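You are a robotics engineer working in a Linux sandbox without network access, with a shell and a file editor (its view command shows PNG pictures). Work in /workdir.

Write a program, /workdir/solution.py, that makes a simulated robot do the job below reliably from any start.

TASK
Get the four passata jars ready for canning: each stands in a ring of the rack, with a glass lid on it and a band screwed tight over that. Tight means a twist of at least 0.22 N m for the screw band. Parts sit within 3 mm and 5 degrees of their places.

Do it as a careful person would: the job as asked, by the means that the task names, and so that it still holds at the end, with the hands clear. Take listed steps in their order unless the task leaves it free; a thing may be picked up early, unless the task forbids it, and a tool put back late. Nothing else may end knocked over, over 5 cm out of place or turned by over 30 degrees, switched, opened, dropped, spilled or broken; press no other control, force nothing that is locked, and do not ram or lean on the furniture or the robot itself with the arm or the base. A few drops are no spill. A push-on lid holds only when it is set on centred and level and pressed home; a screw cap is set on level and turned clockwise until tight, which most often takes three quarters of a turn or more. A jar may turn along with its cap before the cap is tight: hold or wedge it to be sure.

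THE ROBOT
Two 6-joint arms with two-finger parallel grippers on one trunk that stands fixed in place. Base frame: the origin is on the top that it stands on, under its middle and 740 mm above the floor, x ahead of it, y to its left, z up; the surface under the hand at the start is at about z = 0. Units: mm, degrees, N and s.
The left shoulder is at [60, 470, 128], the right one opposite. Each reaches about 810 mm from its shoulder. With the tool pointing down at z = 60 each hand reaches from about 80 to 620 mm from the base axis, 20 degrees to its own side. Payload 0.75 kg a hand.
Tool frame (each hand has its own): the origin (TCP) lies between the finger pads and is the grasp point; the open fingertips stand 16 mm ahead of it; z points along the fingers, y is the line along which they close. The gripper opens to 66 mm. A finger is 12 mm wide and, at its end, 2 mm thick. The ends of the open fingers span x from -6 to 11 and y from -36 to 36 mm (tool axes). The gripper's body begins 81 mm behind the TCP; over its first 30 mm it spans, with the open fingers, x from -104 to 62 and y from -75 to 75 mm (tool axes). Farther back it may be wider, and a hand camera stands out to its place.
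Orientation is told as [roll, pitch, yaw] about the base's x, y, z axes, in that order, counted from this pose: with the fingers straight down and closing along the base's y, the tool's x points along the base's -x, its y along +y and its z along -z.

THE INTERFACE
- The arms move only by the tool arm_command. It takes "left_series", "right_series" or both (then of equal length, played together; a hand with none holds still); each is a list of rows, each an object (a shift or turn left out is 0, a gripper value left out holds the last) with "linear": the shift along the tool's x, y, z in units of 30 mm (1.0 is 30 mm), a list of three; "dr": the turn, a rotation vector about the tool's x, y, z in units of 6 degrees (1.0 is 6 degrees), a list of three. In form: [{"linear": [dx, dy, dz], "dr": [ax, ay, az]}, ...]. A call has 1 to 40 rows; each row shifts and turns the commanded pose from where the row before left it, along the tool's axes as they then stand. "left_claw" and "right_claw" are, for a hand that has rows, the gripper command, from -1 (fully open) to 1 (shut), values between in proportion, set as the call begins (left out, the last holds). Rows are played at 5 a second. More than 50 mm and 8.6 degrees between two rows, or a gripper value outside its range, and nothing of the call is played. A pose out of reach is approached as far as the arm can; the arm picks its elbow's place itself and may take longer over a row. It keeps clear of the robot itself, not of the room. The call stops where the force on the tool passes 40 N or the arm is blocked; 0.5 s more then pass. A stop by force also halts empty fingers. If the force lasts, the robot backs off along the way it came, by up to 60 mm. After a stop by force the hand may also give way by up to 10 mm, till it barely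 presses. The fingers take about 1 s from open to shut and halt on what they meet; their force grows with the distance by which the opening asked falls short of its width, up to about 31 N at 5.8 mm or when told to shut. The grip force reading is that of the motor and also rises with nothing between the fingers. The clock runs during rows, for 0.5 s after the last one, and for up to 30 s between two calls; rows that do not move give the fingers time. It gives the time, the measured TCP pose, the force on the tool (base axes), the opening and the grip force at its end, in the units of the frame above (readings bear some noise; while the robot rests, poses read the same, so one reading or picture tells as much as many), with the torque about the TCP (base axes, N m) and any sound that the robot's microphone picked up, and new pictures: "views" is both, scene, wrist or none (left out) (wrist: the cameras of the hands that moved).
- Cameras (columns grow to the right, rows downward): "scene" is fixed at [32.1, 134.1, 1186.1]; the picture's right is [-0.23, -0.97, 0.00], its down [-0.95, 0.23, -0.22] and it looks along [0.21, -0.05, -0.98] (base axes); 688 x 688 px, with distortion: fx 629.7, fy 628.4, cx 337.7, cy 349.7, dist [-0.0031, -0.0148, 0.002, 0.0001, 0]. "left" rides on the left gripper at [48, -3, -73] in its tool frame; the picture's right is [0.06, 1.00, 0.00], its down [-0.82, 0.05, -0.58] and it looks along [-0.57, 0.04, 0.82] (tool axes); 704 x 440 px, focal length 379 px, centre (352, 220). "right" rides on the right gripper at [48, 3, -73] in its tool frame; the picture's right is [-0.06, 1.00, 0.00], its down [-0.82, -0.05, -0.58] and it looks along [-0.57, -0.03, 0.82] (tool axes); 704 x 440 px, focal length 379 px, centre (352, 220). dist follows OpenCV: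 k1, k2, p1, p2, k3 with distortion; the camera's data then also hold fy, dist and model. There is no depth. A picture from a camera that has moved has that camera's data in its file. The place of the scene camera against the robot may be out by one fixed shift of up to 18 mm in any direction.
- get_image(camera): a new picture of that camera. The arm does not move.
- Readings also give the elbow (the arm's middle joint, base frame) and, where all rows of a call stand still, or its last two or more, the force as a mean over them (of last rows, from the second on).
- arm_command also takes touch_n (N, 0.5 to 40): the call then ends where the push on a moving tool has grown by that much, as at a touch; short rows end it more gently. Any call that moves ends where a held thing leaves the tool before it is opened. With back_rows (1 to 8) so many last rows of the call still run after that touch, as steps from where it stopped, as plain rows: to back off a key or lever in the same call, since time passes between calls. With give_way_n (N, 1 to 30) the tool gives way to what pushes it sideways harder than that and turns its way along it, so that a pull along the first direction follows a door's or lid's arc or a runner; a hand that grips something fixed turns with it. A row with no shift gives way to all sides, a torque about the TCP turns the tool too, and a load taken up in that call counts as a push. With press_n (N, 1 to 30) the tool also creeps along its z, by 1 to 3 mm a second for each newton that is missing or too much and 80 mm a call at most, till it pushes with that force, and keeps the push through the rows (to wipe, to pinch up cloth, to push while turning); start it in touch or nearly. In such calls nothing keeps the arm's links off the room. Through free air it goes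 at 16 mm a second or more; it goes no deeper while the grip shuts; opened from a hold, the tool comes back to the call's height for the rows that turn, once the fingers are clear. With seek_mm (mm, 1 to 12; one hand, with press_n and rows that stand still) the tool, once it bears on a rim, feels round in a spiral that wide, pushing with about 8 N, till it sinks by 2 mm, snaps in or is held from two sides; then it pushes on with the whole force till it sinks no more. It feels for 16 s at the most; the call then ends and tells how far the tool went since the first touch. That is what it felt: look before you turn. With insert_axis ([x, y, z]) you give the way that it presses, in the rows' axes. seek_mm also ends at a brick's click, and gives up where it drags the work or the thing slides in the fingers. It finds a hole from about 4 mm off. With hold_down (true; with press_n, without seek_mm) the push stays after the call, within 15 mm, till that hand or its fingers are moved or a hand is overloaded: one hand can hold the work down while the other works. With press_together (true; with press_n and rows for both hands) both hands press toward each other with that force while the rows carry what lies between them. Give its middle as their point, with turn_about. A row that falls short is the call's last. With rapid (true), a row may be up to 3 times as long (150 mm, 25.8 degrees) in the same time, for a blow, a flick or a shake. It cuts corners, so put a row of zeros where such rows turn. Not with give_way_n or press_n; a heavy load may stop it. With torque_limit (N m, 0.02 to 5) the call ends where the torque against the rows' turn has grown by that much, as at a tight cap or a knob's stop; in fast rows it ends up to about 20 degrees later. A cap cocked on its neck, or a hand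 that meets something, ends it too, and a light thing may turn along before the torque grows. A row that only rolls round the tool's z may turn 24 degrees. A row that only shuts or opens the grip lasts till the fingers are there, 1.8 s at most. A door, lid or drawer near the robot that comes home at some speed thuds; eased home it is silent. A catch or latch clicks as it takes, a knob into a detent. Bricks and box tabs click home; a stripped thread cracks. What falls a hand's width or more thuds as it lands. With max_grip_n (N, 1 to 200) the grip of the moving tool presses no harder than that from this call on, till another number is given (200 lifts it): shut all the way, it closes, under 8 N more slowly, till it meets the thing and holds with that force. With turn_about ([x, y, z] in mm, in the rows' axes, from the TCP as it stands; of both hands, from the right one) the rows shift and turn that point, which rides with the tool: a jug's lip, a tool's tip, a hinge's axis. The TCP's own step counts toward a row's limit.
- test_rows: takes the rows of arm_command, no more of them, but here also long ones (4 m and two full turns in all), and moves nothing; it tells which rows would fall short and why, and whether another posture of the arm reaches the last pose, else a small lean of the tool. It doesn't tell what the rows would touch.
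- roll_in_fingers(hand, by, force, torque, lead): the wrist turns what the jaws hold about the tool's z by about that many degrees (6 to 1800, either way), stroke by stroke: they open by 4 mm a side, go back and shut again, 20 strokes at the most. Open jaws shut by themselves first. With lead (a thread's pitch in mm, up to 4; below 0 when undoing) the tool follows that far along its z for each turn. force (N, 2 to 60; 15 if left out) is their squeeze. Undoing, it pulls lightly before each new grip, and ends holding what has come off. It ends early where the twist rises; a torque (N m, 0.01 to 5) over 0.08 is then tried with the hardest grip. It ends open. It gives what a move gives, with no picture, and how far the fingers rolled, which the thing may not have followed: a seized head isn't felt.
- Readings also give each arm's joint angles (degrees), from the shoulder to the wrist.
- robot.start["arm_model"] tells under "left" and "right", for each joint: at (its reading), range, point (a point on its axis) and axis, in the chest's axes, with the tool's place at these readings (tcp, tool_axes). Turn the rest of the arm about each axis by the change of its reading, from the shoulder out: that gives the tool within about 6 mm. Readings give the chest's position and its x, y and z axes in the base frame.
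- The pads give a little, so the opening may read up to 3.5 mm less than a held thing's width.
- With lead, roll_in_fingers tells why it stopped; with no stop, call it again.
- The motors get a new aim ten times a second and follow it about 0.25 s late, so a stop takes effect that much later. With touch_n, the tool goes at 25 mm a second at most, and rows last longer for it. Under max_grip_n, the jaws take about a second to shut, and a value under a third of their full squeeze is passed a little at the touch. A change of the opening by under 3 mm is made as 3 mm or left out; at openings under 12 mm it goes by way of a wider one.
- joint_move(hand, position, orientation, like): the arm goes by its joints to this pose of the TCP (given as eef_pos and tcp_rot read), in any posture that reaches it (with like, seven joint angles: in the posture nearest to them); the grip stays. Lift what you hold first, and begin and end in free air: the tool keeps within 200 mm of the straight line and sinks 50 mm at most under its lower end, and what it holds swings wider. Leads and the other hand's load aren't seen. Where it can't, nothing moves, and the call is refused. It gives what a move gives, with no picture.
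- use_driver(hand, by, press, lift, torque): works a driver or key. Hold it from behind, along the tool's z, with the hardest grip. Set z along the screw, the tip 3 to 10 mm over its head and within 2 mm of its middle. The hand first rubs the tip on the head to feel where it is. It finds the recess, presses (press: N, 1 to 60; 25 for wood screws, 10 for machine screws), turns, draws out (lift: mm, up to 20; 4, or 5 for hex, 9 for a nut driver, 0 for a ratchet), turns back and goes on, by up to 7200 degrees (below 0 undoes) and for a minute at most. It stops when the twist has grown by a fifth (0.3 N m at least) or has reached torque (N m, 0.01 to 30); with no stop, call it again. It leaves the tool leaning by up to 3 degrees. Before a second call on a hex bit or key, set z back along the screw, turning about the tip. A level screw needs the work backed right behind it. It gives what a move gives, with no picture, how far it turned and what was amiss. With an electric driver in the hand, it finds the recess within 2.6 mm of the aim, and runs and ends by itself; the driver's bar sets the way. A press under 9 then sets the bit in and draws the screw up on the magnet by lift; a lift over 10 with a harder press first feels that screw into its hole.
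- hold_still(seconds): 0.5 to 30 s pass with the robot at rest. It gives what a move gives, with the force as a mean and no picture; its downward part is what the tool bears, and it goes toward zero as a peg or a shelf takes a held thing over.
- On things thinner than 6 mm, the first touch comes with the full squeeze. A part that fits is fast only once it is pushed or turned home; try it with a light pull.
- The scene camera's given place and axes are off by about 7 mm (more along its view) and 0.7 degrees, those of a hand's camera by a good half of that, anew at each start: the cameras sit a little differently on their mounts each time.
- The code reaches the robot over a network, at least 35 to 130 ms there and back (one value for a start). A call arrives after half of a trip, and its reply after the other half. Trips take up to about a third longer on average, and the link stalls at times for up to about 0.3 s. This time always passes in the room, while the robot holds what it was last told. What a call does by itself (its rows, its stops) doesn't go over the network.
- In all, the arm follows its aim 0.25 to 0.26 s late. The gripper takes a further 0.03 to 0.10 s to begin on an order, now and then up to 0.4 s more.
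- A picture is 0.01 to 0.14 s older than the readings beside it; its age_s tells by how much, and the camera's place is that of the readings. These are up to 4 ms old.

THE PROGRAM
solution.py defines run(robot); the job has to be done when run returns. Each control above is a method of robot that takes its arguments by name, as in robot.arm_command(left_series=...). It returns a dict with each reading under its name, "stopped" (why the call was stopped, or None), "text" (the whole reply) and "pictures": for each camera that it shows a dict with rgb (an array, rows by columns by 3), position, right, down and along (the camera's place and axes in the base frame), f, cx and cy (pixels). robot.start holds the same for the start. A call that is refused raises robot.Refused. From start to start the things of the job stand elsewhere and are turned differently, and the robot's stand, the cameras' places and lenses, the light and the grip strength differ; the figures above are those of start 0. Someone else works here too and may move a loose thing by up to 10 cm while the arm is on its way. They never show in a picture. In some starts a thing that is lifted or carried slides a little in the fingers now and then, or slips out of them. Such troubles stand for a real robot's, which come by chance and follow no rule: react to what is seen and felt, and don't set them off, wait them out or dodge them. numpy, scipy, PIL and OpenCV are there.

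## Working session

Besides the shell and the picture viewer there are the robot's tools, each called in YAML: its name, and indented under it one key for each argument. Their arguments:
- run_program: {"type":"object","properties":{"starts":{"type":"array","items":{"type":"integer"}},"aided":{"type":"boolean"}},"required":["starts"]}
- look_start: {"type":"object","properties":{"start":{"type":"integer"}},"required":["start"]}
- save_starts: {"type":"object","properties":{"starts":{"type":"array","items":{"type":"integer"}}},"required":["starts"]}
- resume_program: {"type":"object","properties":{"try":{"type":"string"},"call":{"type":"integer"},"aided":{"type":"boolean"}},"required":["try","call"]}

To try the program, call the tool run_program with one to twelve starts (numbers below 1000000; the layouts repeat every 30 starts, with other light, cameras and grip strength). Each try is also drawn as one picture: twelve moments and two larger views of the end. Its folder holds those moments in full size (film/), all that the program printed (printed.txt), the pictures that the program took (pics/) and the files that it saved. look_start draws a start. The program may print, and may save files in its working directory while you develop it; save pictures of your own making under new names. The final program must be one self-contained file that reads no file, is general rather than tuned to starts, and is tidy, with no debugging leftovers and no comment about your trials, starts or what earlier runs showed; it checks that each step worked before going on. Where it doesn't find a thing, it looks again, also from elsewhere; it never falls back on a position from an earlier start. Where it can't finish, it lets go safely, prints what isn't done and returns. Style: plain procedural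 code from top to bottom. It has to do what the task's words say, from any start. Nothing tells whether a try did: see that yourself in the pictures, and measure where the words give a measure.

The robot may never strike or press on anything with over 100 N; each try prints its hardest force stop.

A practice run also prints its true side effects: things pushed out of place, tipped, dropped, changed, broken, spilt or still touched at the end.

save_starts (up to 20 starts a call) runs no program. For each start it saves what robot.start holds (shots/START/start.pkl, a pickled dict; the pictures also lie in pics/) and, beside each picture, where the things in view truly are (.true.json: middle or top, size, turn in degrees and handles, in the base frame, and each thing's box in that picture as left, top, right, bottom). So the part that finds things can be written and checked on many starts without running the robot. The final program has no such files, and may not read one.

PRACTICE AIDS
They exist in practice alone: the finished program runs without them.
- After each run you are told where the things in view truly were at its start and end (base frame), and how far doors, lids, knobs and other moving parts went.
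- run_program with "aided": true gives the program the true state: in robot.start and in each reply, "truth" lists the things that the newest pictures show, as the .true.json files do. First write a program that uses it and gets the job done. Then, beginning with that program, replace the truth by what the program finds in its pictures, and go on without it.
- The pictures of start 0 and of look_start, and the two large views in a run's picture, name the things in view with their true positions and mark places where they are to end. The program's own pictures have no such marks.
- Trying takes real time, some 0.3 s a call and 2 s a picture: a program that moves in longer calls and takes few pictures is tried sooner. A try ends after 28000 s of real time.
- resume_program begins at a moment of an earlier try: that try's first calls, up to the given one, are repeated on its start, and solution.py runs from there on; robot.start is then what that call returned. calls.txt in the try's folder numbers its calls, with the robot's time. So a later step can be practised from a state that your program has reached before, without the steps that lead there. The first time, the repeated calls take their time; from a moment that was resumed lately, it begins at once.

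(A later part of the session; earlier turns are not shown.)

```bash
cd /workdir; cat src/p0*.py src/p1*.py src/p2*.py src/p3*.py 2>/dev/null
```

```text
"""Closes four passata jars with glass lids and screw bands and stands them in the canning rack.

Each arm first calibrates itself against the holes of the rack. Then every jar is brought to a free
spot that both arms reach, gets its lid and band, is tightened while the other hand holds it, and is
stood in a ring. Lengths are in mm, forces in N, torques in N m; angles are radians unless named.
"""
from contextlib import suppress
from types import SimpleNamespace

import cv2
import numpy as np
from scipy.optimize import least_squares
from scipy.spatial.transform import Rotation

DEG = np.pi / 180
UP = np.array([0.0, 0.0, 1.0])

# The arm: link lengths, joint ranges, and how its soft joints give (per N m) and stick.
UPPER_ARM = np.array([59.55, 0.0, 300.0])
FOREARM = 300.0
HAND = 199.7
WRIST_TO_TOOL = np.array([[0.0, 0, 1], [0, 1, 0], [-1, 0, 0]])
JOINT_MIN = np.array([-165, -98, 22, -165, -98, -168]) * DEG
JOINT_MAX = np.array([165, 68, 172, 165, 120, 168]) * DEG
GIVE = np.array([0.15, 0.15, 0.16, 1.1, 0.7, 0.0]) * DEG
STICK = np.array([0.23, 0.58, 0.45, 0.12, 0.09, 0.32]) * DEG

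# How far the arm may differ from its readings: joint zeros, base shift and tilt, camera shift and turn.
ERROR_SPREAD = np.r_[np.array([1, 0.7, 0.7, 3, 2.5, 2]) * DEG, 8, 5, 2, [0.6 * DEG] * 2, [4] * 3, [0.4 * DEG] * 3]


class Trouble(Exception):
    """A step did not work out. Its further arguments are parts that have to be looked for."""


# ---------------------------------------------------------------- kinematics

def about_x(a):
    return np.array([[1, 0, 0], [0, np.cos(a), -np.sin(a)], [0, np.sin(a), np.cos(a)]])


def about_y(a):
    return np.array([[np.cos(a), 0, np.sin(a)], [0, 1, 0], [-np.sin(a), 0, np.cos(a)]])


def about_z(a):
    return np.array([[np.cos(a), -np.sin(a), 0], [np.sin(a), np.cos(a), 0], [0, 0, 1]])


def turn_matrix(vector):
    return Rotation.from_rotvec(vector).as_matrix()


def turn_vector(matrix):
    return Rotation.from_matrix(matrix).as_rotvec()


def length(v):
    return np.linalg.norm(v, axis=-1)


def wrapped(angle, period=2 * np.pi):
    return (angle + period / 2) % period - period / 2


def at_height(point, z):
    return np.array([point[0], point[1], z], float)


FINGERS_DOWN = np.diag([-1.0, 1.0, -1.0])


def chain(arm, q):
    """Tool place and axes as the robot reckons them, with a point on and the direction of each joint axis."""
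    upper = about_z(q[0]) @ about_y(q[1])
    fore = upper @ about_y(q[2] - np.pi / 2) @ about_x(q[3])
    hand = fore @ about_y(q[4]) @ about_x(q[5])
    elbow = arm.shoulder + upper @ UPPER_ARM
    wrist = elbow + fore[:, 0] * FOREARM
    points = np.array([arm.shoulder, arm.shoulder, elbow, wrist, wrist, wrist])
    axes = np.array([UP, upper[:, 1], upper[:, 1], fore[:, 0], fore[:, 1], hand[:, 0]])
    return wrist + hand[:, 0] * HAND, hand @ WRIST_TO_TOOL, points, axes


def tool_pose(arm, q=None):
    """Where the tool truly is at these joint readings (the present ones by default)."""
    P, R = chain(arm, (arm.q if q is None else q) + arm.error[:6])[:2]
    tilt = about_x(arm.error[9]) @ about_y(arm.error[10])
    return arm.shoulder + arm.error[6:9] + tilt @ (P - arm.shoulder), tilt @ R


def camera_pose(arm, q=None):
    P, R = tool_pose(arm, q)
    return P + R @ (arm.lens + arm.error[11:14]), R @ turn_matrix(arm.error[14:]) @ arm.lens_axes


def joints_for(arm, P, R):
    """Joint readings that truly put the tool at this pose, or None where it is out of reach."""
    tilt = about_x(arm.error[9]) @ about_y(arm.error[10])
    R = tilt.T @ R
    wrist = tilt.T @ (P - arm.shoulder - arm.error[6:9]) - R[:, 2] * HAND
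    upper, crook = length(UPPER_ARM), np.arctan2(UPPER_ARM[0], UPPER_ARM[2])
    cosine = (wrist @ wrist - upper ** 2 - FOREARM ** 2) / (2 * upper * FOREARM)
    if abs(cosine) > 1:
        return None
    bend = np.arccos(cosine)
    q0 = np.arctan2(wrist[1], wrist[0])
    q1 = np.arctan2(length(wrist[:2]), wrist[2]) - np.arctan2(FOREARM * np.sin(bend), upper + FOREARM * cosine) - crook
    q2 = bend + crook
    M = (about_z(q0) @ about_y(q1 + q2 - np.pi / 2)).T @ R @ WRIST_TO_TOOL.T
    side = -1 if M[2, 0] > 0 else 1
    q3 = np.arctan2(side * M[1, 0], -side * M[2, 0])
    q4 = side * np.arccos(np.clip(M[0, 0], -1, 1))
    q5 = np.arctan2(side * M[0, 1], side * M[0, 2])
    q = np.array([q0, q1, q2, q3, q4, q5]) - arm.error[:6]
    return q if np.all((q > JOINT_MIN) & (q < JOINT_MAX)) else None


def heading(arm, P):
    return np.arctan2(P[1] - arm.shoulder[1], P[0] - arm.shoulder[0])


def hand_axes(arm, P, roll=0.0, lean=0.0):
    """Fingers down at P, leaning away from the camera's side, then turned clockwise from the line of the arm."""
    return about_z(heading(arm, P) - roll) @ about_y(-lean) @ FINGERS_DOWN


def joint_loads(arm, q):
    """Torque on each joint from the weight of the arm and from the downward load on its tool."""
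    P, R, points, axes = chain(arm, q)
    shoulder, elbow, wrist = points[1:4]
    weights = [(7.8, shoulder + 0.7 * (elbow - shoulder), 2), (7.4, elbow + 0.65 * (wrist - elbow), 3),
               (6.9, wrist + 84 * R[:, 2] - 9 * R[:, 0], 6), (arm.load, P, 6)]
    torque = np.zeros(6)
    for weight, place, carried_by in weights:
        torque[:carried_by] += np.sum(np.cross(place - points, -weight * UP / 1000) * axes, axis=1)[:carried_by]
    return torque


# ---------------------------------------------------------------- moving

def new_arm(robot, name):
    sign = 1 if name == 'right' else -1
    arm = SimpleNamespace(robot=robot, name=name, sign=sign, shoulder=np.array([60.0, -470 * sign, 128]),
                          error=np.zeros(len(ERROR_SPREAD)), bias=np.zeros(6), load=0.0, command=None,
                          opening=66.0, held=None)
    take_readings(arm, robot.start)
    P, R = chain(arm, arm.q)[:2]
    picture = robot.start['pictures'][name]
    arm.lens = R.T @ (np.array(picture['position']) - P)
    arm.lens_axes = R.T @ picture_axes(picture)
    return arm


def take_readings(arm, reply):
    """Keeps the readings of a reply; the joint angles are refined with the finer reading of the tool's pose."""
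    a = np.array(reply[arm.name + '_joint angles']) * DEG
    q = a[[0, 1, 3, 4, 5, 6]] * [arm.sign, 1, 1, arm.sign, 1, arm.sign]
    P, R, points, axes = chain(arm, q)
    read_axes = Rotation.from_euler('xyz', reply[arm.name + '_tcp_rot'], degrees=True).as_matrix() @ FINGERS_DOWN
    slopes = np.vstack([np.cross(axes, P - points).T / 100, axes.T, np.eye(6)])
    misses = np.r_[(reply[arm.name + '_eef_pos'] - P) / 100, turn_vector(read_axes @ R.T), np.zeros(6)]
    arm.q = q + np.linalg.lstsq(slopes, misses, rcond=None)[0]
    arm.gap = reply[arm.name + '_finger_gap']
    arm.twist = arm.sign * (reply['right_ft_torque'][2] - reply['left_ft_torque'][2]) / 2
    arm.stopped = reply.get('stopped') or ('a pose was out of reach' if 'out of reach' in reply.get('text', '') else None)


def aim_for(arm, q):
    """The joint command under which the soft arm comes to rest at q."""
    return q - GIVE * joint_loads(arm, q) - arm.bias


def swing_to(arm, q):
    """Lets the robot go to q by its joints, after which the pose that rows start from is known."""
    aim = aim_for(arm, q)
    P, R = chain(arm, aim)[:2]
    like = np.insert(aim * [arm.sign, 1, 1, arm.sign, 1, arm.sign], 2, 0) / DEG
    angles = Rotation.from_matrix(R @ FINGERS_DOWN).as_euler('xyz', degrees=True)
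    reply = arm.robot.joint_move(hand=arm.name, position=P.tolist(), orientation=angles.tolist(), like=like.tolist())
    take_readings(arm, reply)
    arm.command = (P, R)


def play(arm, aims, **options):
    """Sends joint commands as rows. Returns False where the robot stopped early."""
    if arm.command is None:
        with suppress(arm.robot.Refused):
            swing_to(arm, arm.q)
    rows = []
    P, R = arm.command or chain(arm, arm.q)[:2]
    for aim in aims:
        to_P, to_R = chain(arm, aim)[:2]
        parts = int(max(length(to_P - P) / 48, length(turn_vector(R.T @ to_R)) / (8.4 * DEG))) + 1
        shift, turn = (to_P - P) / parts, turn_vector(R.T @ to_R) / parts
        for _ in range(parts):
            rows.append({'linear': (R.T @ shift / 30).tolist(), 'dr': (turn / (6 * DEG)).tolist()})
            R = R @ turn_matrix(turn)
        P, R = to_P, to_R
    for first in range(0, len(rows), 40):
        take_readings(arm, arm.robot.arm_command(**{arm.name + '_series': rows[first:first + 40]}, **options))
        if arm.stopped:
            arm.command = None
            return False
    arm.command = arm.command and (P, R)
    return True


def follow(arm, path, **options):
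    """Runs through joint positions, leading each joint by its friction, and comes to rest at the last."""
    aims, before, lead = [], arm.q, np.zeros(6)
    for q in path:
        lead = np.where(abs(q - before) > 1e-4, np.clip((q - before) / 5e-4, -1, 1), lead)
        aims.append(aim_for(arm, q) + STICK * lead)
        before = q
    return play(arm, aims + [aims[-1]] * 2 + [aim_for(arm, path[-1])], **options)


def eased(steps):
    t = np.linspace(0, 1, int(np.ceil(1.5 * max(steps, 0.5))) + 1)[1:]
    return t * t * (3 - 2 * t)


def joint_path(arm, start, goal, speed=45.0):
    """Even turns of all joints; speed is in mm a row."""
    poses = [chain(arm, start + t * (goal - start)) for t in np.linspace(0, 1, 7)]
    way = sum(length(b[0] - a[0]) for a, b in zip(poses, poses[1:]))
    turn = sum(length(turn_vector(a[1].T @ b[1])) for a, b in zip(poses, poses[1:]))
    return [start + t * (goal - start) for t in eased(max(way / speed, turn / (8 * DEG)))]


def line_path(arm, P, R=None, speed=15.0):
    """A straight line of the tool from where it is; speed is in mm a row."""
    from_P, from_R = tool_pose(arm)
    turn = np.zeros(3) if R is None else turn_vector(R @ from_R.T)
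    path = [joints_for(arm, from_P + t * (P - from_P), turn_matrix(t * turn) @ from_R)
            for t in eased(max(length(P - from_P) / speed, length(turn) / (8 * DEG)))]
    if any(q is None for q in path):
        raise Trouble('the %s arm cannot reach %s' % (arm.name, np.round(P)))
    return path


def move(arm, path):
    if not follow(arm, path):
        raise Trouble('the %s arm was stopped: %s' % (arm.name, arm.stopped))


def step_to(arm, P, R=None, speed=10.0):
    """A straight move through free air, from which it is learnt how far the joints trail. Returns the miss."""
    path = line_path(arm, P, R, speed)
    move(arm, path)
    arm.bias = np.clip(arm.bias + 0.6 * (arm.q - path[-1]), -1.1 * DEG, 1.1 * DEG)
    return length(tool_pose(arm)[0] - P)


def settle(arm, P, R, within=1.5, speed=10.0):
    """Goes to a pose in free air and corrects its place until the readings agree, asking less at each try."""
    for attempt in range(7):
        if step_to(arm, P, None if attempt else R, speed) < within * (1 + attempt / 4):
            break


def set_fingers(arm, opening, force=200):
    """Opens or shuts the fingers to this width, with this force at most, and waits for them."""
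    rows = [{'linear': [0, 0, 0], 'dr': [0, 0, 0]}] * (3 + int(abs(opening - arm.gap) / 12))
    order = {arm.name + '_series': rows, arm.name + '_claw': 1 - opening / 33, 'max_grip_n': force}
    take_readings(arm, arm.robot.arm_command(**order))
    arm.opening = opening


# ---------------------------------------------------------------- pictures

def picture_axes(picture):
    return Rotation.from_matrix(np.column_stack([picture[k] for k in ('right', 'down', 'along')])).as_matrix()


def new_view(picture, position, axes):
    return SimpleNamespace(rgb=np.asarray(picture['rgb'], np.float32), position=position, axes=axes,
                           focal=picture['f'], centre=np.array([picture['cx'], picture['cy']]) - 0.5)


def hand_view(arm):
    return new_view(arm.robot.get_image(camera=arm.name)['pictures'][arm.name], *camera_pose(arm))


def project(view, points):
    """Pixels of points in the base frame."""
    local = (points - view.position) @ view.axes
    return np.clip(local[..., :2] / np.maximum(local[..., 2:], 1e-3), -1.3, 1.3) * view.focal + view.centre


def sample(image, pixels, outside=0.0):
    """Values of an image at a two-dimensional array of pixels."""
    return cv2.remap(image, pixels.astype(np.float32), None, cv2.INTER_LINEAR, borderValue=[outside] * 4)


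def plane_grid(low, high, z, step):
    x, y = np.meshgrid(np.arange(low[0], high[0], step), np.arange(low[1], high[1], step), indexing='ij')
    return np.stack([x, y, np.full(x.shape, float(z))], axis=-1)


def circle(radius, count):
    a = np.linspace(0, 2 * np.pi, count, endpoint=False)
    return radius * np.column_stack([np.cos(a), np.sin(a), np.zeros(count)])


def ring_mean(image, inner, outer, step):
    """Mean of a top view over a ring round each of its points."""
    n = int(outer / step) + 1
    r = np.hypot(*np.mgrid[-n:n + 1, -n:n + 1]) * step
    kernel = (np.clip((outer - r) / step + 0.5, 0, 1) * np.clip((r - inner) / step + 0.5 + (inner == 0), 0, 1))
    return cv2.filter2D(image, -1, (kernel / kernel.sum()).astype(np.float32), borderType=cv2.BORDER_CONSTANT)


def peaks(score, least, apart):
    """Indices of the local maxima of a score, the best first."""
    tops = np.argwhere((score >= cv2.dilate(score, np.ones((2 * apart + 1,) * 2))) & (score > least))
    return tops[np.argsort(-score[tuple(tops.T)])]


# ---------------------------------------------------------------- the rack

RACK_RADIUS = 102.0
PLATE_TOP = 6.0
HOLE_PITCH = 18.0
RING_PLACES = 46.0 * np.array([[1, 1, 0], [1, -1, 0], [-1, 1, 0], [-1, -1, 0]])


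def plate_likeness(view):
    """Near 1 on bright steel, near 0 on the blue table and on the dark robot."""
    red, blue = view.rgb[..., 0], view.rgb[..., 2]
    return np.clip((red - 0.6 * blue) / (0.25 * np.percentile(blue, 75)) - 0.5, 0, 1).astype(np.float32)


def rack_candidates(view):
    """Rough places of bright discs of the rack's size, the likeliest first."""
    grid = plane_grid((-100, -450), (650, 450), PLATE_TOP, 4)
    plate = sample(plate_likeness(view), project(view, grid))
    score = ring_mean(plate, 0, 95, 4) - 1.5 * ring_mean(plate, 110, 130, 4)
    return [grid[tuple(i)] * [1, 1, 0] for i in peaks(score * (grid[..., 0] < 480), 0.1, 15)[:3]]


def hole_centres(view, near):
    """Centres of dark dots with bright steel all round them, on the plane of the rack's plate."""
    grid = plane_grid(near[:2] - 170, near[:2] + 170, PLATE_TOP, 0.7)
    top = sample(np.ascontiguousarray(view.rgb[..., 0]), project(view, grid))
    rim = np.zeros((21, 21), np.uint8)
    cv2.circle(rim, (10, 10), 10, 1)
    smooth = cv2.GaussianBlur(top, (0, 0), 2.0)
    steel = cv2.erode(smooth, rim)
    contrast = (steel - smooth) / (steel + 30)
    centres = []
    for i, j in peaks(contrast, 0.25, 10):
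        window = np.s_[max(i - 9, 0):i + 10, max(j - 9, 0):j + 10]
        weight = np.clip(0.85 * steel[i, j] - top[window], 0, 0.4 * steel[i, j])
        weight *= length(grid[window] - grid[i, j]) < 6.3
        if weight.any():
            centres.append(np.tensordot(weight, grid[window], 2) / weight.sum())
    return np.reshape(centres, (-1, 3))


def grow_lattice(dots, seed, yaw):
    """Numbers the dots by row and column, spreading out from one of them. Returns the numbers and which fit."""
    steps = dots - dots[seed]
    turned = steps @ about_z(yaw)[:2, :2]
    close = (length(steps) > 0.7 * HOLE_PITCH) & (length(steps) < 1.25 * HOLE_PITCH)
    if close.sum() < 3:
        return turned, np.zeros(len(dots), bool)
    skew = np.angle(np.exp(4j * np.arctan2(turned[close, 1], turned[close, 0])).sum()) / 4
    index = turned @ about_z(skew)[:2, :2] / length(steps[close]).mean()
    for reach in (1.6, 2.4, 3.3, 4.5, 6, 12, 12):
        fits = (length(index - np.round(index)) < 0.27) & (length(index) < reach)
        if fits.sum() < 10:
            terms = np.column_stack([steps, np.ones(len(dots))])
            index = terms @ np.linalg.lstsq(terms[fits], np.round(index[fits]), rcond=None)[0]
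        else:
            mapping = cv2.findHomography(steps[fits], np.round(index[fits]), cv2.LMEDS)[0]
            if mapping is None:
                break
            index = cv2.perspectiveTransform(steps[None], mapping)[0]
    return np.round(index), (length(index - np.round(index)) < 0.08) & (length(index) < 11)


def see_rack(view, near, yaw):
    """The rack's middle and axes in the camera's frame, from its grid of holes; None where they don't show."""
    dots = hole_centres(view, near)
    if len(dots) < 12:
        return None
    seeds = np.argsort(-(length(dots[:, None] - dots) < 2.3 * HOLE_PITCH).sum(axis=1))[:6]
    index, fits = max((grow_lattice(dots[:, :2], seed, yaw) for seed in seeds), key=lambda found: found[1].sum())
    index, pixels = index[fits], project(view, dots[fits])
    if len(np.unique(index, axis=0)) < 12 or np.ptp(index, axis=0).min() < 3:
        return None
    mapping = cv2.findHomography(index, pixels)[0]
    plate, outline = plate_likeness(view), circle(1 / HOLE_PITCH, 90)[None, :, :2]
    choices = []
    for middle in plane_grid(index.max(axis=0) - 5.5, index.min(axis=0) + 6, 0, 1).reshape(-1, 3)[:, :2]:
        inside, outside = (sample(plate, cv2.perspectiveTransform(middle + outline * r, mapping), np.nan)
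                           for r in (RACK_RADIUS - 5, RACK_RADIUS + 5))
        choices.append((np.nansum(inside - outside) - 5 * np.sum(length(index - middle) > 5), *middle))
    if not choices or max(choices)[0] < 8:
        return None
    holes = np.column_stack([(index - max(choices)[1:]) * HOLE_PITCH, np.full(len(index), PLATE_TOP)])
    rays = (pixels - view.centre) / view.focal
    turn, shift = turn_vector(view.axes.T @ about_z(yaw)), view.axes.T @ (near - view.position)
    for _ in range(4):
        _, turn, shift = cv2.solvePnP(holes, rays, np.eye(3), None, turn.copy(), shift.copy(), True)
        miss = length(cv2.projectPoints(holes, turn, shift, np.eye(3), None)[0][:, 0] - rays) * view.focal
        good = miss < max(0.25, 2.2 * np.median(miss))
        holes, rays = holes[good], rays[good]
    if len(holes) < 10 or np.median(miss) > 0.5:
        return None
    return SimpleNamespace(middle=shift.ravel(), axes=turn_matrix(turn.ravel()), holes=len(holes), miss=np.median(miss))
```

```bash
cd /workdir; cat src/p4*.py src/p5*.py
```

```text
# ---------------------------------------------------------------- the parts

# Each edge is an arc round the part's axis: radius, depth under its top, bearings from the camera's side
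# in degrees, the colour that changes there, whether that colour rises (1) or falls (-1) outwards, and
# whether it is the innermost such change rather than the strongest.
EDGES = {'jar': [(20.2, -0.1, (0, 55), 'red', -1, True), (20.2, 13.8, (105, 180), 'red', -1, True)],
         'lid': [(22.3, 8.1, (0, 52), 'red', 1, True), (22.6, 3.1, (85, 180), 'glass', -1, False)],
         'lid head-on': [(22.6, 3.1, (0, 180), 'glass', -1, False)],
         'band': [(19.0, -0.1, (0, 75), 'warm', 1, False), (25.9, 0.9, (115, 180), 'warm', -1, False)]}
HEIGHTS = {'jar': 95.0, 'lid': 16.0, 'band': 21.0}
PART_RADIUS = 28.0

# The height of a jar's top with the lid on, with the band laid on, and with the band screwed down.
LID_ON, BAND_ON, BAND_DOWN = 104.0, 109.0, 103.0


def colours(view):
    """Maps of the colours that tell the parts from the blue table."""
    r, g, b = np.moveaxis(view.rgb, -1, 0)
    return {'red': (r - g) / (r + g + 20), 'gold': 2 * (np.minimum(r, g) - b) / (r + g + 20),
            'blue': (b - r) / (b + r + 20), 'pale': g / 255, 'warm': (r - b) / 255,
            'glass': (5 * g - 2 * r - 2 * b) / 255}


def step_up(image, low, high):
    return np.clip((image - low) / (high - low), 0, 1).astype(np.float32)


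def table_likeness(colour):
    """Near 1 where the picture shows the blue table, judged against the table's own hue in it."""
    bluish = colour['blue'][(colour['blue'] > 0.06) & (colour['pale'] > 0.35)]
    hue = np.median(bluish) if bluish.size > 5000 else 0.2
    return step_up(colour['blue'], 0.4 * hue, 0.6 * hue)


def part_evidence(view, low, high, floor, step):
    """For each kind, a top view of how much the picture speaks for (up to 1) or against one standing there."""
    colour = colours(view)
    table = table_likeness(colour)
    light = np.median(colour['pale'][table > 0.9]) if table.mean() > 0.02 else 0.6
    red, gold = step_up(colour['red'], 0.15, 0.35), step_up(colour['gold'], 0.15, 0.35)
    pale = step_up(colour['pale'] / light, 1.0, 1.15) * (1 - table) * (1 - step_up(colour['gold'], 0.08, 0.16))
    pixels = {z: project(view, plane_grid(low, high, floor + z, step)) for z in (13, 21, 45, 80)}

    def mean(image, z, inner, outer):
        return ring_mean(sample(image, pixels[z]), inner, outer, step)

    def verdict(likeness, around, bare):
        return step_up(likeness, 0.55, 1) * step_up(around, 0.15, 0.4) - step_up(bare, 0.4, 0.8)

    jar = 0.6 * mean(red, 80, 0, 20) + 0.2 * mean(red, 45, 0, 22) + 0.2 * mean(red, 13, 0, 22) \
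        - 0.3 * mean(red, 80, 26, 34)
    lid = mean(pale, 13, 0, 22) - mean(pale, 13, 27, 35)
    band = mean(gold, 21, 19, 25) - 0.5 * mean(gold, 21, 0, 16) - 0.5 * mean(gold, 21, 28, 33)
    return {'jar': verdict(jar + 0.15, mean(table, 80, 32, 50), mean(table, 80, 0, 18)),
            'lid': verdict(lid, mean(table, 13, 28, 40), mean(table, 13, 0, 18)),
            'band': verdict(band + 0.15, mean(table, 21, 30, 45), mean(table, 21, 20, 25))}


def spot_parts(views, low, high, floor=0.0, step=3.0):
    """The parts that these pictures show at a floor's height between two corners, the surest first."""
    evidence = [part_evidence(view, low, high, floor, step) for view in views]
    found = []
    for kind, height in HEIGHTS.items():
        score = sum(e[kind] for e in evidence)
        for index in peaks(score, 0.25, int(30 / step)):
            found.append(SimpleNamespace(kind=kind, place=at_height(low + index * step, floor + height), height=height,
                                         score=score[tuple(index)], stage='open' if kind == 'jar' else 'loose',
                                         lifted=False, lying=None, ring=None, setbacks=0))
    parts = []
    for part in sorted(found, key=lambda p: -p.score):
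        if all(length(part.place[:2] - other.place[:2]) > 35 for other in parts):
            parts.append(part)
    return parts


def head_on(camera, top, axis):
    """Whether a part is seen so nearly along its axis that a lid would hide its gasket."""
    return (camera - top) @ axis > np.cos(12 * DEG) * length(camera - top)


def arc_directions(view, top, axis, first, last, step):
    """Directions from a part's axis, to both sides, between two bearings from the camera's side."""
    toward = np.cross(axis, np.cross(view.position - top, axis))
    toward /= length(toward)
    a = np.arange(first + step / 2, last, step) * DEG
    a = np.r_[a, -a][:, None]
    return np.cos(a) * toward + np.sin(a) * np.cross(axis, toward)


def edge_scores(view, colour, edges, tops, axis):
    """For each of these places of a part's top, the share of its arcs that fall on an edge of the right sort."""
    rises = []
    for radius, depth, bearings, name, sense, _ in edges:
        outward = arc_directions(view, tops.mean(axis=0), axis, *bearings, 9)
        inner, outer = (sample(colour[name], project(view, tops[:, None] - depth * axis + outward * r), np.nan)
                        for r in (radius - 0.8, radius + 0.8))
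        rises.append(np.nan_to_num(sense * (outer - inner)))
    return step_up(np.hstack(rises), 0.01, 0.12).mean(axis=1)


def edge_points(view, colour, edges, top, axis, width):
    """Rays through the edges near the arcs of a part, with the radius and depth of each one's arc."""
    offsets = np.arange(-width - 1, width + 1, 0.1)
    found = []
    for radius, depth, bearings, name, sense, innermost in edges:
        outward = arc_directions(view, top, axis, *bearings, 4)
        points = top - depth * axis + outward[:, None] * (radius + offsets[:, None])
        profile = cv2.GaussianBlur(sample(colour[name], project(view, points), np.nan), (15, 1), 3)
        rise = np.nan_to_num(sense * (profile[:, 8:] - profile[:, :-8]))[:, 6:-6]
        strong = (rise > 0.45 * rise.max(axis=1, keepdims=True)) & (rise >= cv2.dilate(rise, np.ones((1, 9))))
        for row, best in enumerate(strong.argmax(axis=1) if innermost else rise.argmax(axis=1)):
            found.append((*(points[row, best + 10] - view.position), radius, depth, rise[row, best] > 0.04))
    return np.array(found)


def fit_edges(view, colour, edges, top, axis):
    """The middle of a part's top and its axis, fitted to its edges, and the share of the edges that agree."""
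    across = np.linalg.svd(axis[None])[2][1:]

    def pose(values):
        tilted = axis + values[3:] @ across
        return top + values[:3], tilted / length(tilted)

    def misses(values, points):
        middle, up = pose(values)
        rays, radii, depths = points[:, :3], points[:, 3], points[:, 4]
        along = ((middle - view.position) @ up - depths) / (rays @ up)
        off = length(view.position + rays * along[:, None] - (middle - depths[:, None] * up)) - radii
        return np.r_[off, values[:3] @ axis / 6, values[3:] / (3 * DEG)]

    values = np.zeros(5)
    for width in (1.5, 1.5, 1.0):
        points = edge_points(view, colour, edges, *pose(values), width)
        clear = points[points[:, 5] > 0]
        if len(clear) < 12:
            return SimpleNamespace(top=top, axis=axis, share=0.0)
        values = least_squares(misses, values, args=(clear,), loss='cauchy', f_scale=0.2 * width,
                               x_scale=[1, 1, 1, 0.03, 0.03], max_nfev=15).x
    middle, up = pose(values)
    return SimpleNamespace(top=middle, axis=up, share=np.sum(abs(misses(values, clear)[:-3]) < 0.35) / len(points))


def fit_part(view, kind, top, shifts, axis=UP, tips=((0, 0, 0),)):
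    """Fits a part to a picture, starting from the best few of these shifts of its top and turns of its axis."""
    colour, axes = colours(view), turn_matrix(tips) @ axis
    edges = EDGES['lid head-on' if kind == 'lid' and head_on(view.position, top, axis) else kind]
    scores = np.array([edge_scores(view, colour, edges, top + shifts, tipped) for tipped in axes])
    scores -= 0.004 * length(shifts) + 0.2 * length(np.array(tips))[:, None]
    fits = []
    while len(fits) < 4 and all(fit.share < 0.85 for fit in fits):
        i, j = np.unravel_index(scores.argmax(), scores.shape)
        fits.append(fit_edges(view, colour, edges, top + shifts[j], axes[i]))
        scores[:, length(shifts - shifts[j]) < 2.5] = -1
    return max(fits, key=lambda fit: fit.share)


def level_shifts(reach, step=1.0):
    return plane_grid((-reach, -reach), (reach + step / 2,) * 2, 0, step).reshape(-1, 3)


def lying_scores(view, shares, tops, axis):
    """For each of these places of its top, how far a picture agrees that a closed jar lies along a level axis."""
    aside = np.cross(axis, tops.mean(axis=0) - view.position)
    aside /= length(aside)
    facing = np.cross(axis, aside)

    def mean(name, radius, depths, bearings):
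        rim = [radius * (np.cos(a) * facing + np.sin(a) * aside) for a in np.array(bearings) * DEG]
        points = np.array([point - depth * axis for point in rim for depth in depths])
        return sample(shares[name], project(view, tops[:, None] + points)).mean(axis=1)

    across = (-72, -35, 0, 35, 72)
    band = mean('gold', 26, (2, 10, 19), across) - mean('gold', 26, (23,), (-30, 0, 30)) \
        - mean('gold', 28, (4, 16), (-90, 90))
    body = mean('red', 22, (35, 55, 80, 92), across) - mean('red', 25, (35, 80, 92), (-90, 90))
    return (band + body) / 2 + np.minimum(band, body) - 2 * mean('table', 20, (10, 35, 55, 80), (-50, 0, 50))


def fit_lying(views, near):
    """The top and axis of a closed jar that lies on its side with its band near a place, and how sure that is."""
    tops, axes = at_height(near, PART_RADIUS) + level_shifts(30, 1.5), circle(1, 90)
    scores = np.zeros((len(axes), len(tops)))
    for view in views:
        if np.all(abs(project(view, near) - view.centre) < view.centre + 80):
            colour = colours(view)
            shares = {name: step_up(colour[name], 0.15, 0.35) for name in ('gold', 'red')}
            shares['table'] = table_likeness(colour)
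            scores += [lying_scores(view, shares, tops, axis) for axis in axes]
    i, j = np.unravel_index(scores.argmax(), scores.shape)
    return SimpleNamespace(top=tops[j], axis=axes[i], score=scores[i, j])


def gold_patches(views, low, high):
    """Places just above the table where these pictures agree that something golden is."""
    grid = plane_grid(low, high, 40, 4)
    gold = sum(sample(step_up(colours(view)['gold'], 0.15, 0.35), project(view, grid)) for view in views)
    return [grid[tuple(i)] for i in peaks(ring_mean(gold, 0, 18, 4), 0.8, 8)]


# ---------------------------------------------------------------- keeping clear

def hand_outline(opening):
    """Points on the hull of a hand in its tool frame: fingers, slide, camera, motor and wrist."""
    g = opening / 2
    corners = [((-4, 8), (g + 3,), (16,)), ((-11, 11), (g + 11,), (0,)), ((-18, 18), (g + 20,), (-20,)),
               ((-27, 27), (g + 28,), (-45,)), ((-22, 22), (40, 78), (-75, -102)), ((61,), (10,), (-75, -95)),
               ((-116, -80), (24,), (-97, -138)), ((-42, 25), (25,), (-100, -145)), ((-30, 30), (30,), (-190, -230))]
    return np.array([(x, side * y, z) for xs, ys, zs in corners for x in xs for y in ys for z in zs
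                     for side in (-1, 1)], float)


def hand_points(arm, P, R):
    """The hull of the hand, and of what it holds, at a pose."""
    points = hand_outline(arm.opening)
    if arm.held is not None:
        rim = circle(PART_RADIUS, 8) @ levelled(FINGERS_DOWN, arm.held.axis)
        points = np.vstack([points, arm.held.top - arm.held.part.height * arm.held.axis + rim])
    return P + points @ R.T


def clearance(points, columns):
    """Least distance of points from upright cylinders, given as rows of x, y, radius and height."""
    aside = length(points[:, None, :2] - columns[:, :2]) - columns[:, 2]
    above = points[:, 2:] - columns[:, 3]
    return (np.hypot(np.maximum(aside, 0), np.maximum(above, 0)) + np.minimum(np.maximum(aside, above), 0)).min()


def slope_columns(foot_points):
    """Cylinders that cover the leaflet, which leans back from its foot."""
    return [(x + back, y, 22, min(2.3 * back + 20, 270)) for x, y in foot_points for back in (22, 50, 80, 115, 155)]


def other_parts(table, part):
    """The parts that stand on the table, without this one and what lies on or under it."""
    return [p for p in table.parts if not p.lifted and (part is None or length((p.place - part.place)[:2]) > 20)]


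def part_columns(table, but=None):
    """Cylinders that cover the parts on the table."""
    columns = []
    for part in other_parts(table, but):
        if part.lying is None:
            columns.append((*part.place[:2], PART_RADIUS, part.place[2]))
        else:
            columns += [(*(part.place - depth * part.lying)[:2], PART_RADIUS + 4, 2 * PART_RADIUS) for depth in (18, 52, 86)]
    return columns


def unclaimed(table, place, but=None):
    """Whether no known part, nor the mast or the leaflet, stands at a place."""
    return clearance(at_height(place, 0)[None], np.array([(0, 0, 54, 45)] + table.backdrop + part_columns(table, but))) > 7


def obstacles(table, but=None):
    """What the hands keep off: the robot's mast and bases, the leaflet, the rack and the parts."""
    columns = [(0, 0, 54, 45), (0, 0, 36, 110), (-25, 0, 32, 250), (-70, 0, 45, 900)]
    for y in (-470, 470):
        columns += [(60, y, 104, 12), (60, y, 68, 170)]
    if table.surveys == 0:
        return np.array(columns + [(0, 0, 2000, 150)] + slope_columns((440, y) for y in range(-280, 420, 40)))
    return np.array(columns + table.backdrop + part_columns(table, but) + [(*table.rack[:2], RACK_RADIUS + 5, 63)], float)


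def path_clearance(arm, path, columns):
    return min(clearance(hand_points(arm, *tool_pose(arm, q)), columns) for q in path)


def raised(arm, q, z):
    """The same pose of the tool at least this high, drawn in towards the shoulder as far as the reach asks."""
    P, R = tool_pose(arm, q)
    if P[2] >= z:
        return q
    for draw in np.arange(0, 0.5, 0.03):
        high = joints_for(arm, at_height(P + draw * (arm.shoulder - P), z), R)
        if high is not None:
            return high
    return q


def levelled(R, axis):
    """The nearest turn of the tool in which an axis that rides with it is upright."""
    return Rotation.align_vectors([UP], [R @ axis])[0].as_matrix() @ R


def kept_level(arm, q):
    """Joint positions near q in which what the hand holds stays upright."""
    P, R = tool_pose(arm, q)
    level = None if arm.held is None else joints_for(arm, P, levelled(R, arm.held.axis))
    return q if level is None or abs(level - q).max() > 1 else level


def travel(arm, goal, columns):
    """Goes to joint positions above the height of a jar, by the lowest way that keeps clear."""
    enough = min(22.0, path_clearance(arm, [arm.q, goal], columns) - 2)
    P, R = tool_pose(arm)
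    lowest = BAND_ON + 18 + P[2] - hand_points(arm, P, R)[:, 2].min()
    near = length(tool_pose(arm, goal)[0] - P) < 30
    ways = []
    for z in [0] * int(near) + list(np.arange(lowest, 400, 35)):
        corners = [arm.q, raised(arm, arm.q, z), raised(arm, goal, z), goal]
        legs = [joint_path(arm, a, b, 45 if arm.held is None else 30) for a, b in zip(corners, corners[1:]) if a is not b]
        path = [kept_level(arm, q) for leg in legs for q in leg][:-1] + [goal]
        ways.append((path_clearance(arm, path, columns), path))
        if ways[-1][0] >= enough:
            break
    move(arm, max(ways, key=lambda way: way[0])[1])


def pose_beside(arm, bearing, reach, z, roll=0.0, lean=0.0):
    """Joint positions with the tool at a bearing from the shoulder; bearings count towards the other arm."""
    P = at_height(arm.shoulder + about_z(arm.sign * bearing)[:, 0] * reach, z)
    return joints_for(arm, P, hand_axes(arm, P, arm.sign * roll, lean))


def resting_pose(arm):
    return pose_beside(arm, -15 * DEG, 230, 280)


def park(arm, table):
    if abs(arm.q - resting_pose(arm)).max() > 5 * DEG:
        travel(arm, resting_pose(arm), obstacles(table))


def poses_facing(arm, table, target):
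    """Joint positions from which the hand's camera looks at a point, all round it and in all turns."""
    columns = obstacles(table)
    sight = np.array([-np.sin(22 * DEG), 0, np.cos(22 * DEG)])
    poses = []
    for bearing in np.arange(0, 360, 30) * DEG:
        for slant, distance in ((8, 290), (24, 310), (38, 350), (48, 420)):
            ray = about_z(bearing) @ about_y(slant * DEG) @ -UP
            level = Rotation.align_vectors([ray], [FINGERS_DOWN @ sight])[0].as_matrix() @ FINGERS_DOWN
            for spin in np.arange(0, 360, 40) * DEG:
                R = turn_matrix(ray * spin) @ level
                P = target - ray * distance - R @ arm.lens
                q = joints_for(arm, P, R)
                if q is not None and abs(q[3]) < 45 * DEG and q[4] > 20 * DEG and q[2] > 35 * DEG \
                        and clearance(hand_points(arm, P, R), columns) > 25:
                    poses.append(q)
    return poses


def joint_distance(a, b):
    return length((a - b) * [3, 2, 2, 2, 2, 0.6])


def views_of(arm, table, target, count):
    """Yields pictures of a point: the first from near the present pose, the others from as far apart as can be."""
    poses, visited = poses_facing(arm, table, target), []
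    while poses and len(visited) < count:
        novelty = [min(joint_distance(q, v) for v in visited) if visited else -joint_distance(q, arm.q) for q in poses]
        visited.append(poses.pop(int(np.argmax(novelty))))
        travel(arm, visited[-1], obstacles(table))
        yield hand_view(arm)


# ---------------------------------------------------------------- calibration

def sighting_miss(arm, q, seen, rack, yaw):
    """How far a sighting of the rack differs from what the arm's model gives, in units of its accuracy."""
    position, axes = camera_pose(arm, q)
    turn = turn_vector(axes @ seen.axes @ about_z(-yaw))
    return np.r_[(position + axes @ seen.middle - rack) / 0.3, np.r_[turn[:2], wrapped(turn[2], np.pi / 2)] / (0.08 * DEG)]


def fit_arms(arms, table, sightings):
    """Fits the errors of both arms and the place of the rack to the sightings. Returns each one's miss."""
    def misses(values):
        for arm, error in zip(arms, values[3:].reshape(len(arms), -1)):
            arm.error = error * ERROR_SPREAD
        table.rack, table.yaw = at_height(values, 0), values[2] * DEG
        return np.concatenate([sighting_miss(*s, table.rack, table.yaw) for s in sightings] + [values[3:]])

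    start = np.concatenate([table.rack[:2], [table.yaw / DEG]] + [arm.error / ERROR_SPREAD for arm in arms])
    fit = least_squares(misses, start, max_nfev=12)
    return length(misses(fit.x)[:6 * len(sightings)].reshape(-1, 6))


def find_rack(arms, table):
    """Looks over the table until the rack's holes are seen."""
    for bearing in (55, 35, 75):
        for arm in arms:
            travel(arm, pose_beside(arm, bearing * DEG, 330, 280), obstacles(table))
            view = hand_view(arm)
            for near in rack_candidates(view):
                seen = see_rack(view, near, 0.0)
                if seen is not None:
                    axes = view.axes @ seen.axes
                    table.rack = at_height(view.position + view.axes @ seen.middle, 0)
                    table.yaw = np.arctan2(axes[1, 0], axes[0, 0])
                    return arm
            park(arm, table)
    raise Trouble('the rack was not found')


def sight_rack(arm, table):
    """Seven sightings of the rack from differing poses."""
    sightings = []
    for view in views_of(arm, table, table.rack, 11):
        seen = see_rack(view, table.rack, table.yaw)
        if seen is not None:
            sightings.append((arm, arm.q, seen))
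        if len(sightings) == 7:
            break
    park(arm, table)
    return sightings


def calibrate(arms, table):
    """Finds how each arm and its camera differ from their readings, and where the rack stands."""
    for _ in range(3):
        first = find_rack(arms, table)
        sightings = [s for arm in sorted(arms, key=lambda a: a is not first) for s in sight_rack(arm, table)]
        while all(sum(s[0] is arm for s in sightings) >= 5 for arm in arms):
            misses = fit_arms(arms, table, sightings)
            if misses.max() < 6:
                return
            del sightings[int(np.argmax(misses))]
        for arm in arms:
            arm.error = np.zeros(len(ERROR_SPREAD))
    raise Trouble('the arms could not be calibrated on the rack')
```

```bash
cd /workdir; cat src/p6*.py src/p7*.py
```

```text
# ---------------------------------------------------------------- the survey

TABLE_LOW, TABLE_HIGH = np.array([-120.0, -750]), np.array([700.0, 750])


def sweep(arm, table, shift):
    """Pictures of all the table that the arm reaches, from two arcs round its shoulder."""
    outer = [pose_beside(arm, (b + shift) * DEG, 400, 400, 150 * DEG, -25 * DEG) for b in range(96, -31, -21)]
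    inner = [pose_beside(arm, (b + shift) * DEG, 200, 330) for b in range(-95, 102, 28)]
    views = []
    for q in inner + outer:
        if q is not None and path_clearance(arm, [q], obstacles(table)) > 20:
            travel(arm, q, obstacles(table))
            views.append(hand_view(arm))
    park(arm, table)
    return views


def covered_share(views, grid):
    """For points on a level plane, how far the pictures agree that something bright lies there."""
    bright, bare = np.zeros((2, *grid.shape[:2]))
    for view in views:
        pixels, steep = project(view, grid), length((grid - view.position)[..., :2]) < 1.3 * view.position[2]
        bright += steep * sample(plate_likeness(view), pixels)
        bare += steep * sample(table_likeness(colours(view)), pixels)
    return bright / (bright + 3 * bare + 0.3)


def find_backdrop(views, table):
    """Cylinders that cover the leaflet behind the rack."""
    grid = plane_grid((380, -430), (660, 430), 0, 4)
    paper = (covered_share(views, grid) > 0.6) & (length(grid - table.rack) > RACK_RADIUS + 12)
    paper = cv2.morphologyEx(paper.astype(np.uint8), cv2.MORPH_OPEN, np.ones((13, 15), np.uint8))
    return slope_columns(grid[paper[:, j].argmax(), j, :2] for j in range(0, grid.shape[1], 5) if paper[:, j].any())


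def missing_parts(table):
    """How many parts of each kind are not accounted for. A jar goes by the kind of its topmost piece."""
    jars = [part.kind for part in table.parts if part.stage != 'loose']
    loose = [part.kind for part in table.parts if part.stage == 'loose']
    return {'jar': 4 - len(jars), 'lid': 4 - loose.count('lid') - jars.count('lid') - jars.count('band'),
            'band': 4 - loose.count('band') - jars.count('band')}


def survey(arms, table):
    """Finds the jars, lids and bands that are not yet known, and what stands in the way."""
    views, missing = [], missing_parts(table)
    for shift in (0, 10, -7):
        for arm in arms:
            views += sweep(arm, table, shift)
        table.backdrop = find_backdrop(views, table)
        found = [part for part in spot_parts(views, TABLE_LOW, TABLE_HIGH)
                 if unclaimed(table, part.place) and length((part.place - table.rack)[:2]) > RACK_RADIUS + 5]
        found = [part for kind, count in missing.items() for part in [p for p in found if p.kind == kind][:count]]
        if sum(part.score > 0.6 for part in found) == sum(missing.values()):
            break
    table.parts += found
    table.surveys += 1
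    for part in table.parts:
        part.setbacks = 0


# ---------------------------------------------------------------- finding a part again

def measure(view, part):
    """Corrects the place of a part from a close picture. Returns its fit, or None where it isn't there."""
    fit = fit_part(view, part.kind, part.place, level_shifts(24))
    if fit.share < 0.8 and part.place[2] > part.height + 50:
        tipped = [fit_part(view, part.kind, part.place + z * UP, level_shifts(9), UP, level_shifts(4) * 7 * DEG)
                  for z in (0, 7)]
        fit = max([fit] + tipped, key=lambda fit: fit.share)
    if fit.share < 0.6 or abs(fit.top[2] - part.place[2]) > 12:
        return None
    if part.stage in ('open', 'placed', 'lidded') or fit.top[2] < 30:
        z = np.clip(fit.top[2], part.height - 1.5, part.height + 1.5)
        fit.top += (fit.top - view.position) * (z - fit.top[2]) / (fit.top - view.position)[2]
    part.place = fit.top
    return fit


def recognise(table, part, views, low, high):
    """Notes where these pictures agree that a lost part stands, or a closed jar lies. Returns whether they do."""
    topmost = (part.kind, part.height - HEIGHTS[part.kind] if part.stage != 'loose' else part.place[2] - part.height)
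    for kind, floor in (topmost, (part.kind if part.stage == 'loose' else 'jar', 0)):
        for found in spot_parts(views, low, high, floor):
            if found.kind == kind and found.score > 1.1 and unclaimed(table, found.place, part):
                part.place = found.place if part.stage == 'loose' else at_height(found.place, part.height)
                part.lying = None
                return True
    for patch in gold_patches(views, low, high) if part.stage in ('screwed', 'tight') else []:
        fit = unclaimed(table, patch, part) and fit_lying(views, patch)
        if fit and fit.score > 2:
            part.place, part.lying = fit.top, fit.axis
            return True
    return False


def find_again(arms, table, part):
    """Looks for a part that is not where it was: round that place from several sides, then all over the table."""
    nearest = min(arms, key=lambda arm: length(arm.shoulder - part.place))
    views = []
    for view in views_of(nearest, table, at_height(part.place, part.place[2] / 2 + 30), 6):
        views.append(view)
        if len(views) >= 3 and recognise(table, part, views, part.place[:2] - 200, part.place[:2] + 200):
            return
    park(nearest, table)
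    for shift in (5, -4):
        views += [view for arm in arms for view in sweep(arm, table, shift)]
        if recognise(table, part, views, TABLE_LOW, TABLE_HIGH):
            return
    table.parts = [p for p in table.parts if p is not part]


# ---------------------------------------------------------------- planning grips

LEANS = np.array([0, 8, -8, 16, -16, 24, -24, 32]) * DEG

# Where the fingers take a part: the openings that it gives, how far under its top, how far ahead of the TCP.
HOLDS = {'jar': SimpleNamespace(narrowest=43.0, widest=50.0, under=8.0, ahead=5.0),
         'body': SimpleNamespace(narrowest=51.0, widest=58.0, under=46.0, ahead=5.0),
         'lid': SimpleNamespace(narrowest=41.0, widest=47.5, under=5.5, ahead=10.5),
         'lid on a jar': SimpleNamespace(narrowest=41.0, widest=45.4, under=3.5, ahead=10.5),
         'band': SimpleNamespace(narrowest=49.5, widest=56.0, under=10.0, ahead=8.0)}


def hold_for(part):
    """How a part is carried: a jar whose lid or band is still loose goes by its body."""
    if part.stage in ('lidded', 'banded'):
        return HOLDS['body']
    return HOLDS['lid on a jar' if part.kind == 'lid' and part.place[2] > 50 else part.kind]


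def grip_point(hold, top, R):
    """Where the TCP stands when the hand, turned so, has a part with this top between its fingers."""
    return top - hold.under * UP - R @ [1, 0, hold.ahead + 8 * abs(R[2, 0])]


def look_point(top, R):
    """Where the TCP stands for a close look at a part."""
    return top + R @ [6, 0, -50]


def side_points(top, R):
    """Where the TCP stands for a look, past what it holds, at the place where that is to go."""
    return [top + R @ [8, side, -back] for back in (68, 115) for side in (85, -85)]


def reaches(arm, P, R):
    """Whether a pose is in reach with some way to spare."""
    q = joints_for(arm, P, R)
    return q is not None and 29 * DEG < q[2] < 162 * DEG and q[4] > 15 * DEG and abs(q[5]) < 160 * DEG


def stance(arm, hold, top, lean, columns, rise, placing=False):
    """The best turn of the hand for having a part at a place, and how much room it leaves; None if there is none."""
    options = []
    for roll in np.arange(-150, 151, 15) * DEG:
        R = hand_axes(arm, top, roll, lean)
        P = grip_point(hold, top, R)
        looks = side_points(top, R) if placing else [look_point(top, R)]
        hull = hand_outline(66) @ R.T
        if reaches(arm, P, R) and reaches(arm, P + rise * UP, R) \
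                and any(reaches(arm, p, R) and clearance(p + hull, columns) > 12 for p in looks):
            room = clearance(np.vstack([P + hull, P + rise * UP + hull]), columns)
            options.append(SimpleNamespace(axes=R, room=room, merit=min(room, 22) - abs(roll)))
    return max(options, key=lambda option: option.merit, default=None)


def plan_carry(arms, table, part, top, rise, onto=None):
    """The arm, and the turns of its hand at both ends, that bring a part's top to a place; None if none does."""
    plans = []
    for lean in LEANS:
        for arm in arms:
            if all(plan.merit < 22 - 25 * abs(lean) for plan in plans):
                take = stance(arm, hold_for(part), part.place, lean, obstacles(table, part), 25)
                put = take and stance(arm, hold_for(part), top, lean, obstacles(table, onto or part), rise, True)
                if put and min(take.room, put.room) > 4:
                    plans.append(SimpleNamespace(arm=arm, part=part, top=top, take=take.axes, put=put.axes,
                                                 merit=min(take.merit, put.merit) - 25 * abs(lean)))
    return max(plans, key=lambda plan: plan.merit, default=None)


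def free_spots(table, part):
    """Places on the table where a part could stand, and the room round each."""
    spots = plane_grid((40, -440), (470, 440), 0, 15).reshape(-1, 3)
    columns = np.vstack([obstacles(table, part)] + table.taken)
    room = (length(spots[:, None, :2] - columns[:, :2]) - columns[:, 2]).min(axis=1) - PART_RADIUS
    return spots[room > 12], room[room > 12]


# ---------------------------------------------------------------- taking and putting down

def go_to(arm, table, P, R):
    goal = joints_for(arm, P, R)
    if goal is None:
        raise Trouble('the %s arm cannot reach %s' % (arm.name, np.round(P)))
    travel(arm, goal, obstacles(table))


def look_at(arm, part):
    """Measures a part from where the hand is."""
    fit = measure(hand_view(arm), part)
    if fit is None:
        raise Trouble('a %s is not where it was' % part.kind, part)
    return fit


def approach(arms, arm, table, part, R):
    """Brings a hand over a part, with the other hand out of the way, and measures the part."""
    park(arms[arm is arms[0]], table)
    go_to(arm, table, look_point(part.place, R), R)
    return look_at(arm, part)


def in_finger_plane(R, axis):
    """An axis in the tool's frame, as the shut fingers leave it."""
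    along = R.T @ axis * [1, 0, 1]
    return along / length(along)


def note_hold(arm, part, hold, axis):
    """Keeps how a part lies in the fingers that have just shut on it."""
    P, R = tool_pose(arm)
    top = R.T @ (part.place - P) * [1, 0, 1]
    arm.held = SimpleNamespace(part=part, hold=hold, width=arm.gap, gripped=top, top=top, axis=in_finger_plane(R, axis))


def grip(arm, part, hold, R):
    """Closes the fingers on the part under the hand, after a last look, and makes sure that they have it."""
    step_to(arm, part.place - 20 * R[:, 2], R)
    fit = look_at(arm, part)
    settle(arm, grip_point(hold, part.place, R), R, 1.2, 8)
    set_fingers(arm, 0)
    if not hold.narrowest < arm.gap < hold.widest:
        let_go(arm)
        raise Trouble('the fingers missed a %s' % part.kind, part)
    note_hold(arm, part, hold, fit.axis if length(fit.axis[:2]) > 3 * DEG and fit.share > 0.8 else UP)


def lift(arm, by):
    arm.held.part.lifted = True
    arm.load = 0.0 if arm.held.part.stage == 'loose' else 3.0
    move(arm, line_path(arm, tool_pose(arm)[0] + by * UP, speed=10))


def let_go(arm):
    """Takes the push off, opens the fingers and draws the hand back clear of the part."""
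    P, R = tool_pose(arm)
    back = 30
    if arm.held is not None:
        arm.held.part.place, arm.held.part.lifted = P + R @ arm.held.top, False
        back = max(back, 26 - arm.held.top[2])
    arm.held, arm.load = None, 0.0
    move(arm, [arm.q])
    set_fingers(arm, 66)
    move(arm, line_path(arm, P - back * R[:, 2], R, 12))


def take(arms, table, plan):
    approach(arms, plan.arm, table, plan.part, plan.take)
    grip(plan.arm, plan.part, hold_for(plan.part), plan.take)
    lift(plan.arm, 25)


def check_hold(arm, view):
    """Measures how the held part lies in the fingers, since it may have slid or tipped."""
    held, (P, R) = arm.held, tool_pose(arm)
    if arm.gap < held.width - 8:
        raise Trouble('a %s slipped out of the fingers' % held.part.kind)
    slides = plane_grid((-6, -2), (6.5, 14.5), 0, 1).reshape(-1, 3) @ R.T[[0, 2, 1]]
    tips = np.outer(np.arange(-32, 33, 4) * DEG, R[:, 1])
    fit = fit_part(view, held.part.kind, P + R @ held.gripped, slides, R @ held.axis, tips)
    top = R.T @ (fit.top - P)
    if fit.share > 0.7 and abs(top[1]) < 2.5 and held.gripped[2] - 4 < top[2] < 14:
        held.top, held.axis = top, in_finger_plane(R, fit.axis)


def held_pose(arm, top, R):
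    """The pose of the tool, turned about as R, that has the held part upright with its top at a place."""
    R = levelled(R, arm.held.axis)
    return top - R @ arm.held.top, R


def look_past(arm, table, top, R):
    """Yields pictures of the place where the held part is to go, from either side of it."""
    R = levelled(R, arm.held.axis)
    here = tool_pose(arm)[0]
    for point in sorted(side_points(top, R), key=lambda p: length(p - here) + 10 * length(p - top)):
        if joints_for(arm, point, R) is not None and clearance(hand_points(arm, point, R), obstacles(table)) > 5:
            go_to(arm, table, point, R)
            view = hand_view(arm)
            check_hold(arm, view)
            yield view


def lower(arm, top, R, rise):
    """Lowers the held part, which hangs over a place, until it bears on something or tips.

    Returns how far over the place its top then stands, and the level part of its axis."""
    move(arm, line_path(arm, *held_pose(arm, top + (rise + 40) * UP, R)))
    step_to(arm, *held_pose(arm, top + (rise + 21) * UP, R))
    check_hold(arm, hand_view(arm))
    goal, R = held_pose(arm, top, R)
    step_to(arm, goal + (rise + 14) * UP, R, 4)
    for height in (rise + 7, rise):
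        step_to(arm, goal + height * UP, speed=4)
    for height in np.linspace(rise, -6, int(rise / 14) + 2)[1:]:
        moved = follow(arm, line_path(arm, goal + height * UP, speed=4))
        check_hold(arm, hand_view(arm))
        P, R = tool_pose(arm)
        over, leaning = (P + R @ arm.held.top - top)[2], at_height(R @ arm.held.axis, 0)
        if not moved or over > height + 7 or length(leaning) > 6 * DEG:
            break
    return over, leaning


def put_on_table(arm, table, spot, R):
    """Stands the held part on the table, where the spot is seen to be bare."""
    part, top = arm.held.part, at_height(spot, arm.held.part.height)
    for view in look_past(arm, table, top, R):
        if any(p.score > 0.6 and length(p.place[:2] - spot[:2]) < 54 for p in spot_parts([view], spot[:2] - 90, spot[:2] + 90)):
            table.taken.append((*spot[:2], 60, 0))
            raise Trouble('something stands on the spot')
        break
    go_to(arm, table, *held_pose(arm, top + 68 * UP, R))
    if lower(arm, top, R, 24)[0] > 8:
        table.taken.append((*spot[:2], 60, 0))
        raise Trouble('something lies on the spot')
    let_go(arm)
    part.place[2] = part.height
```

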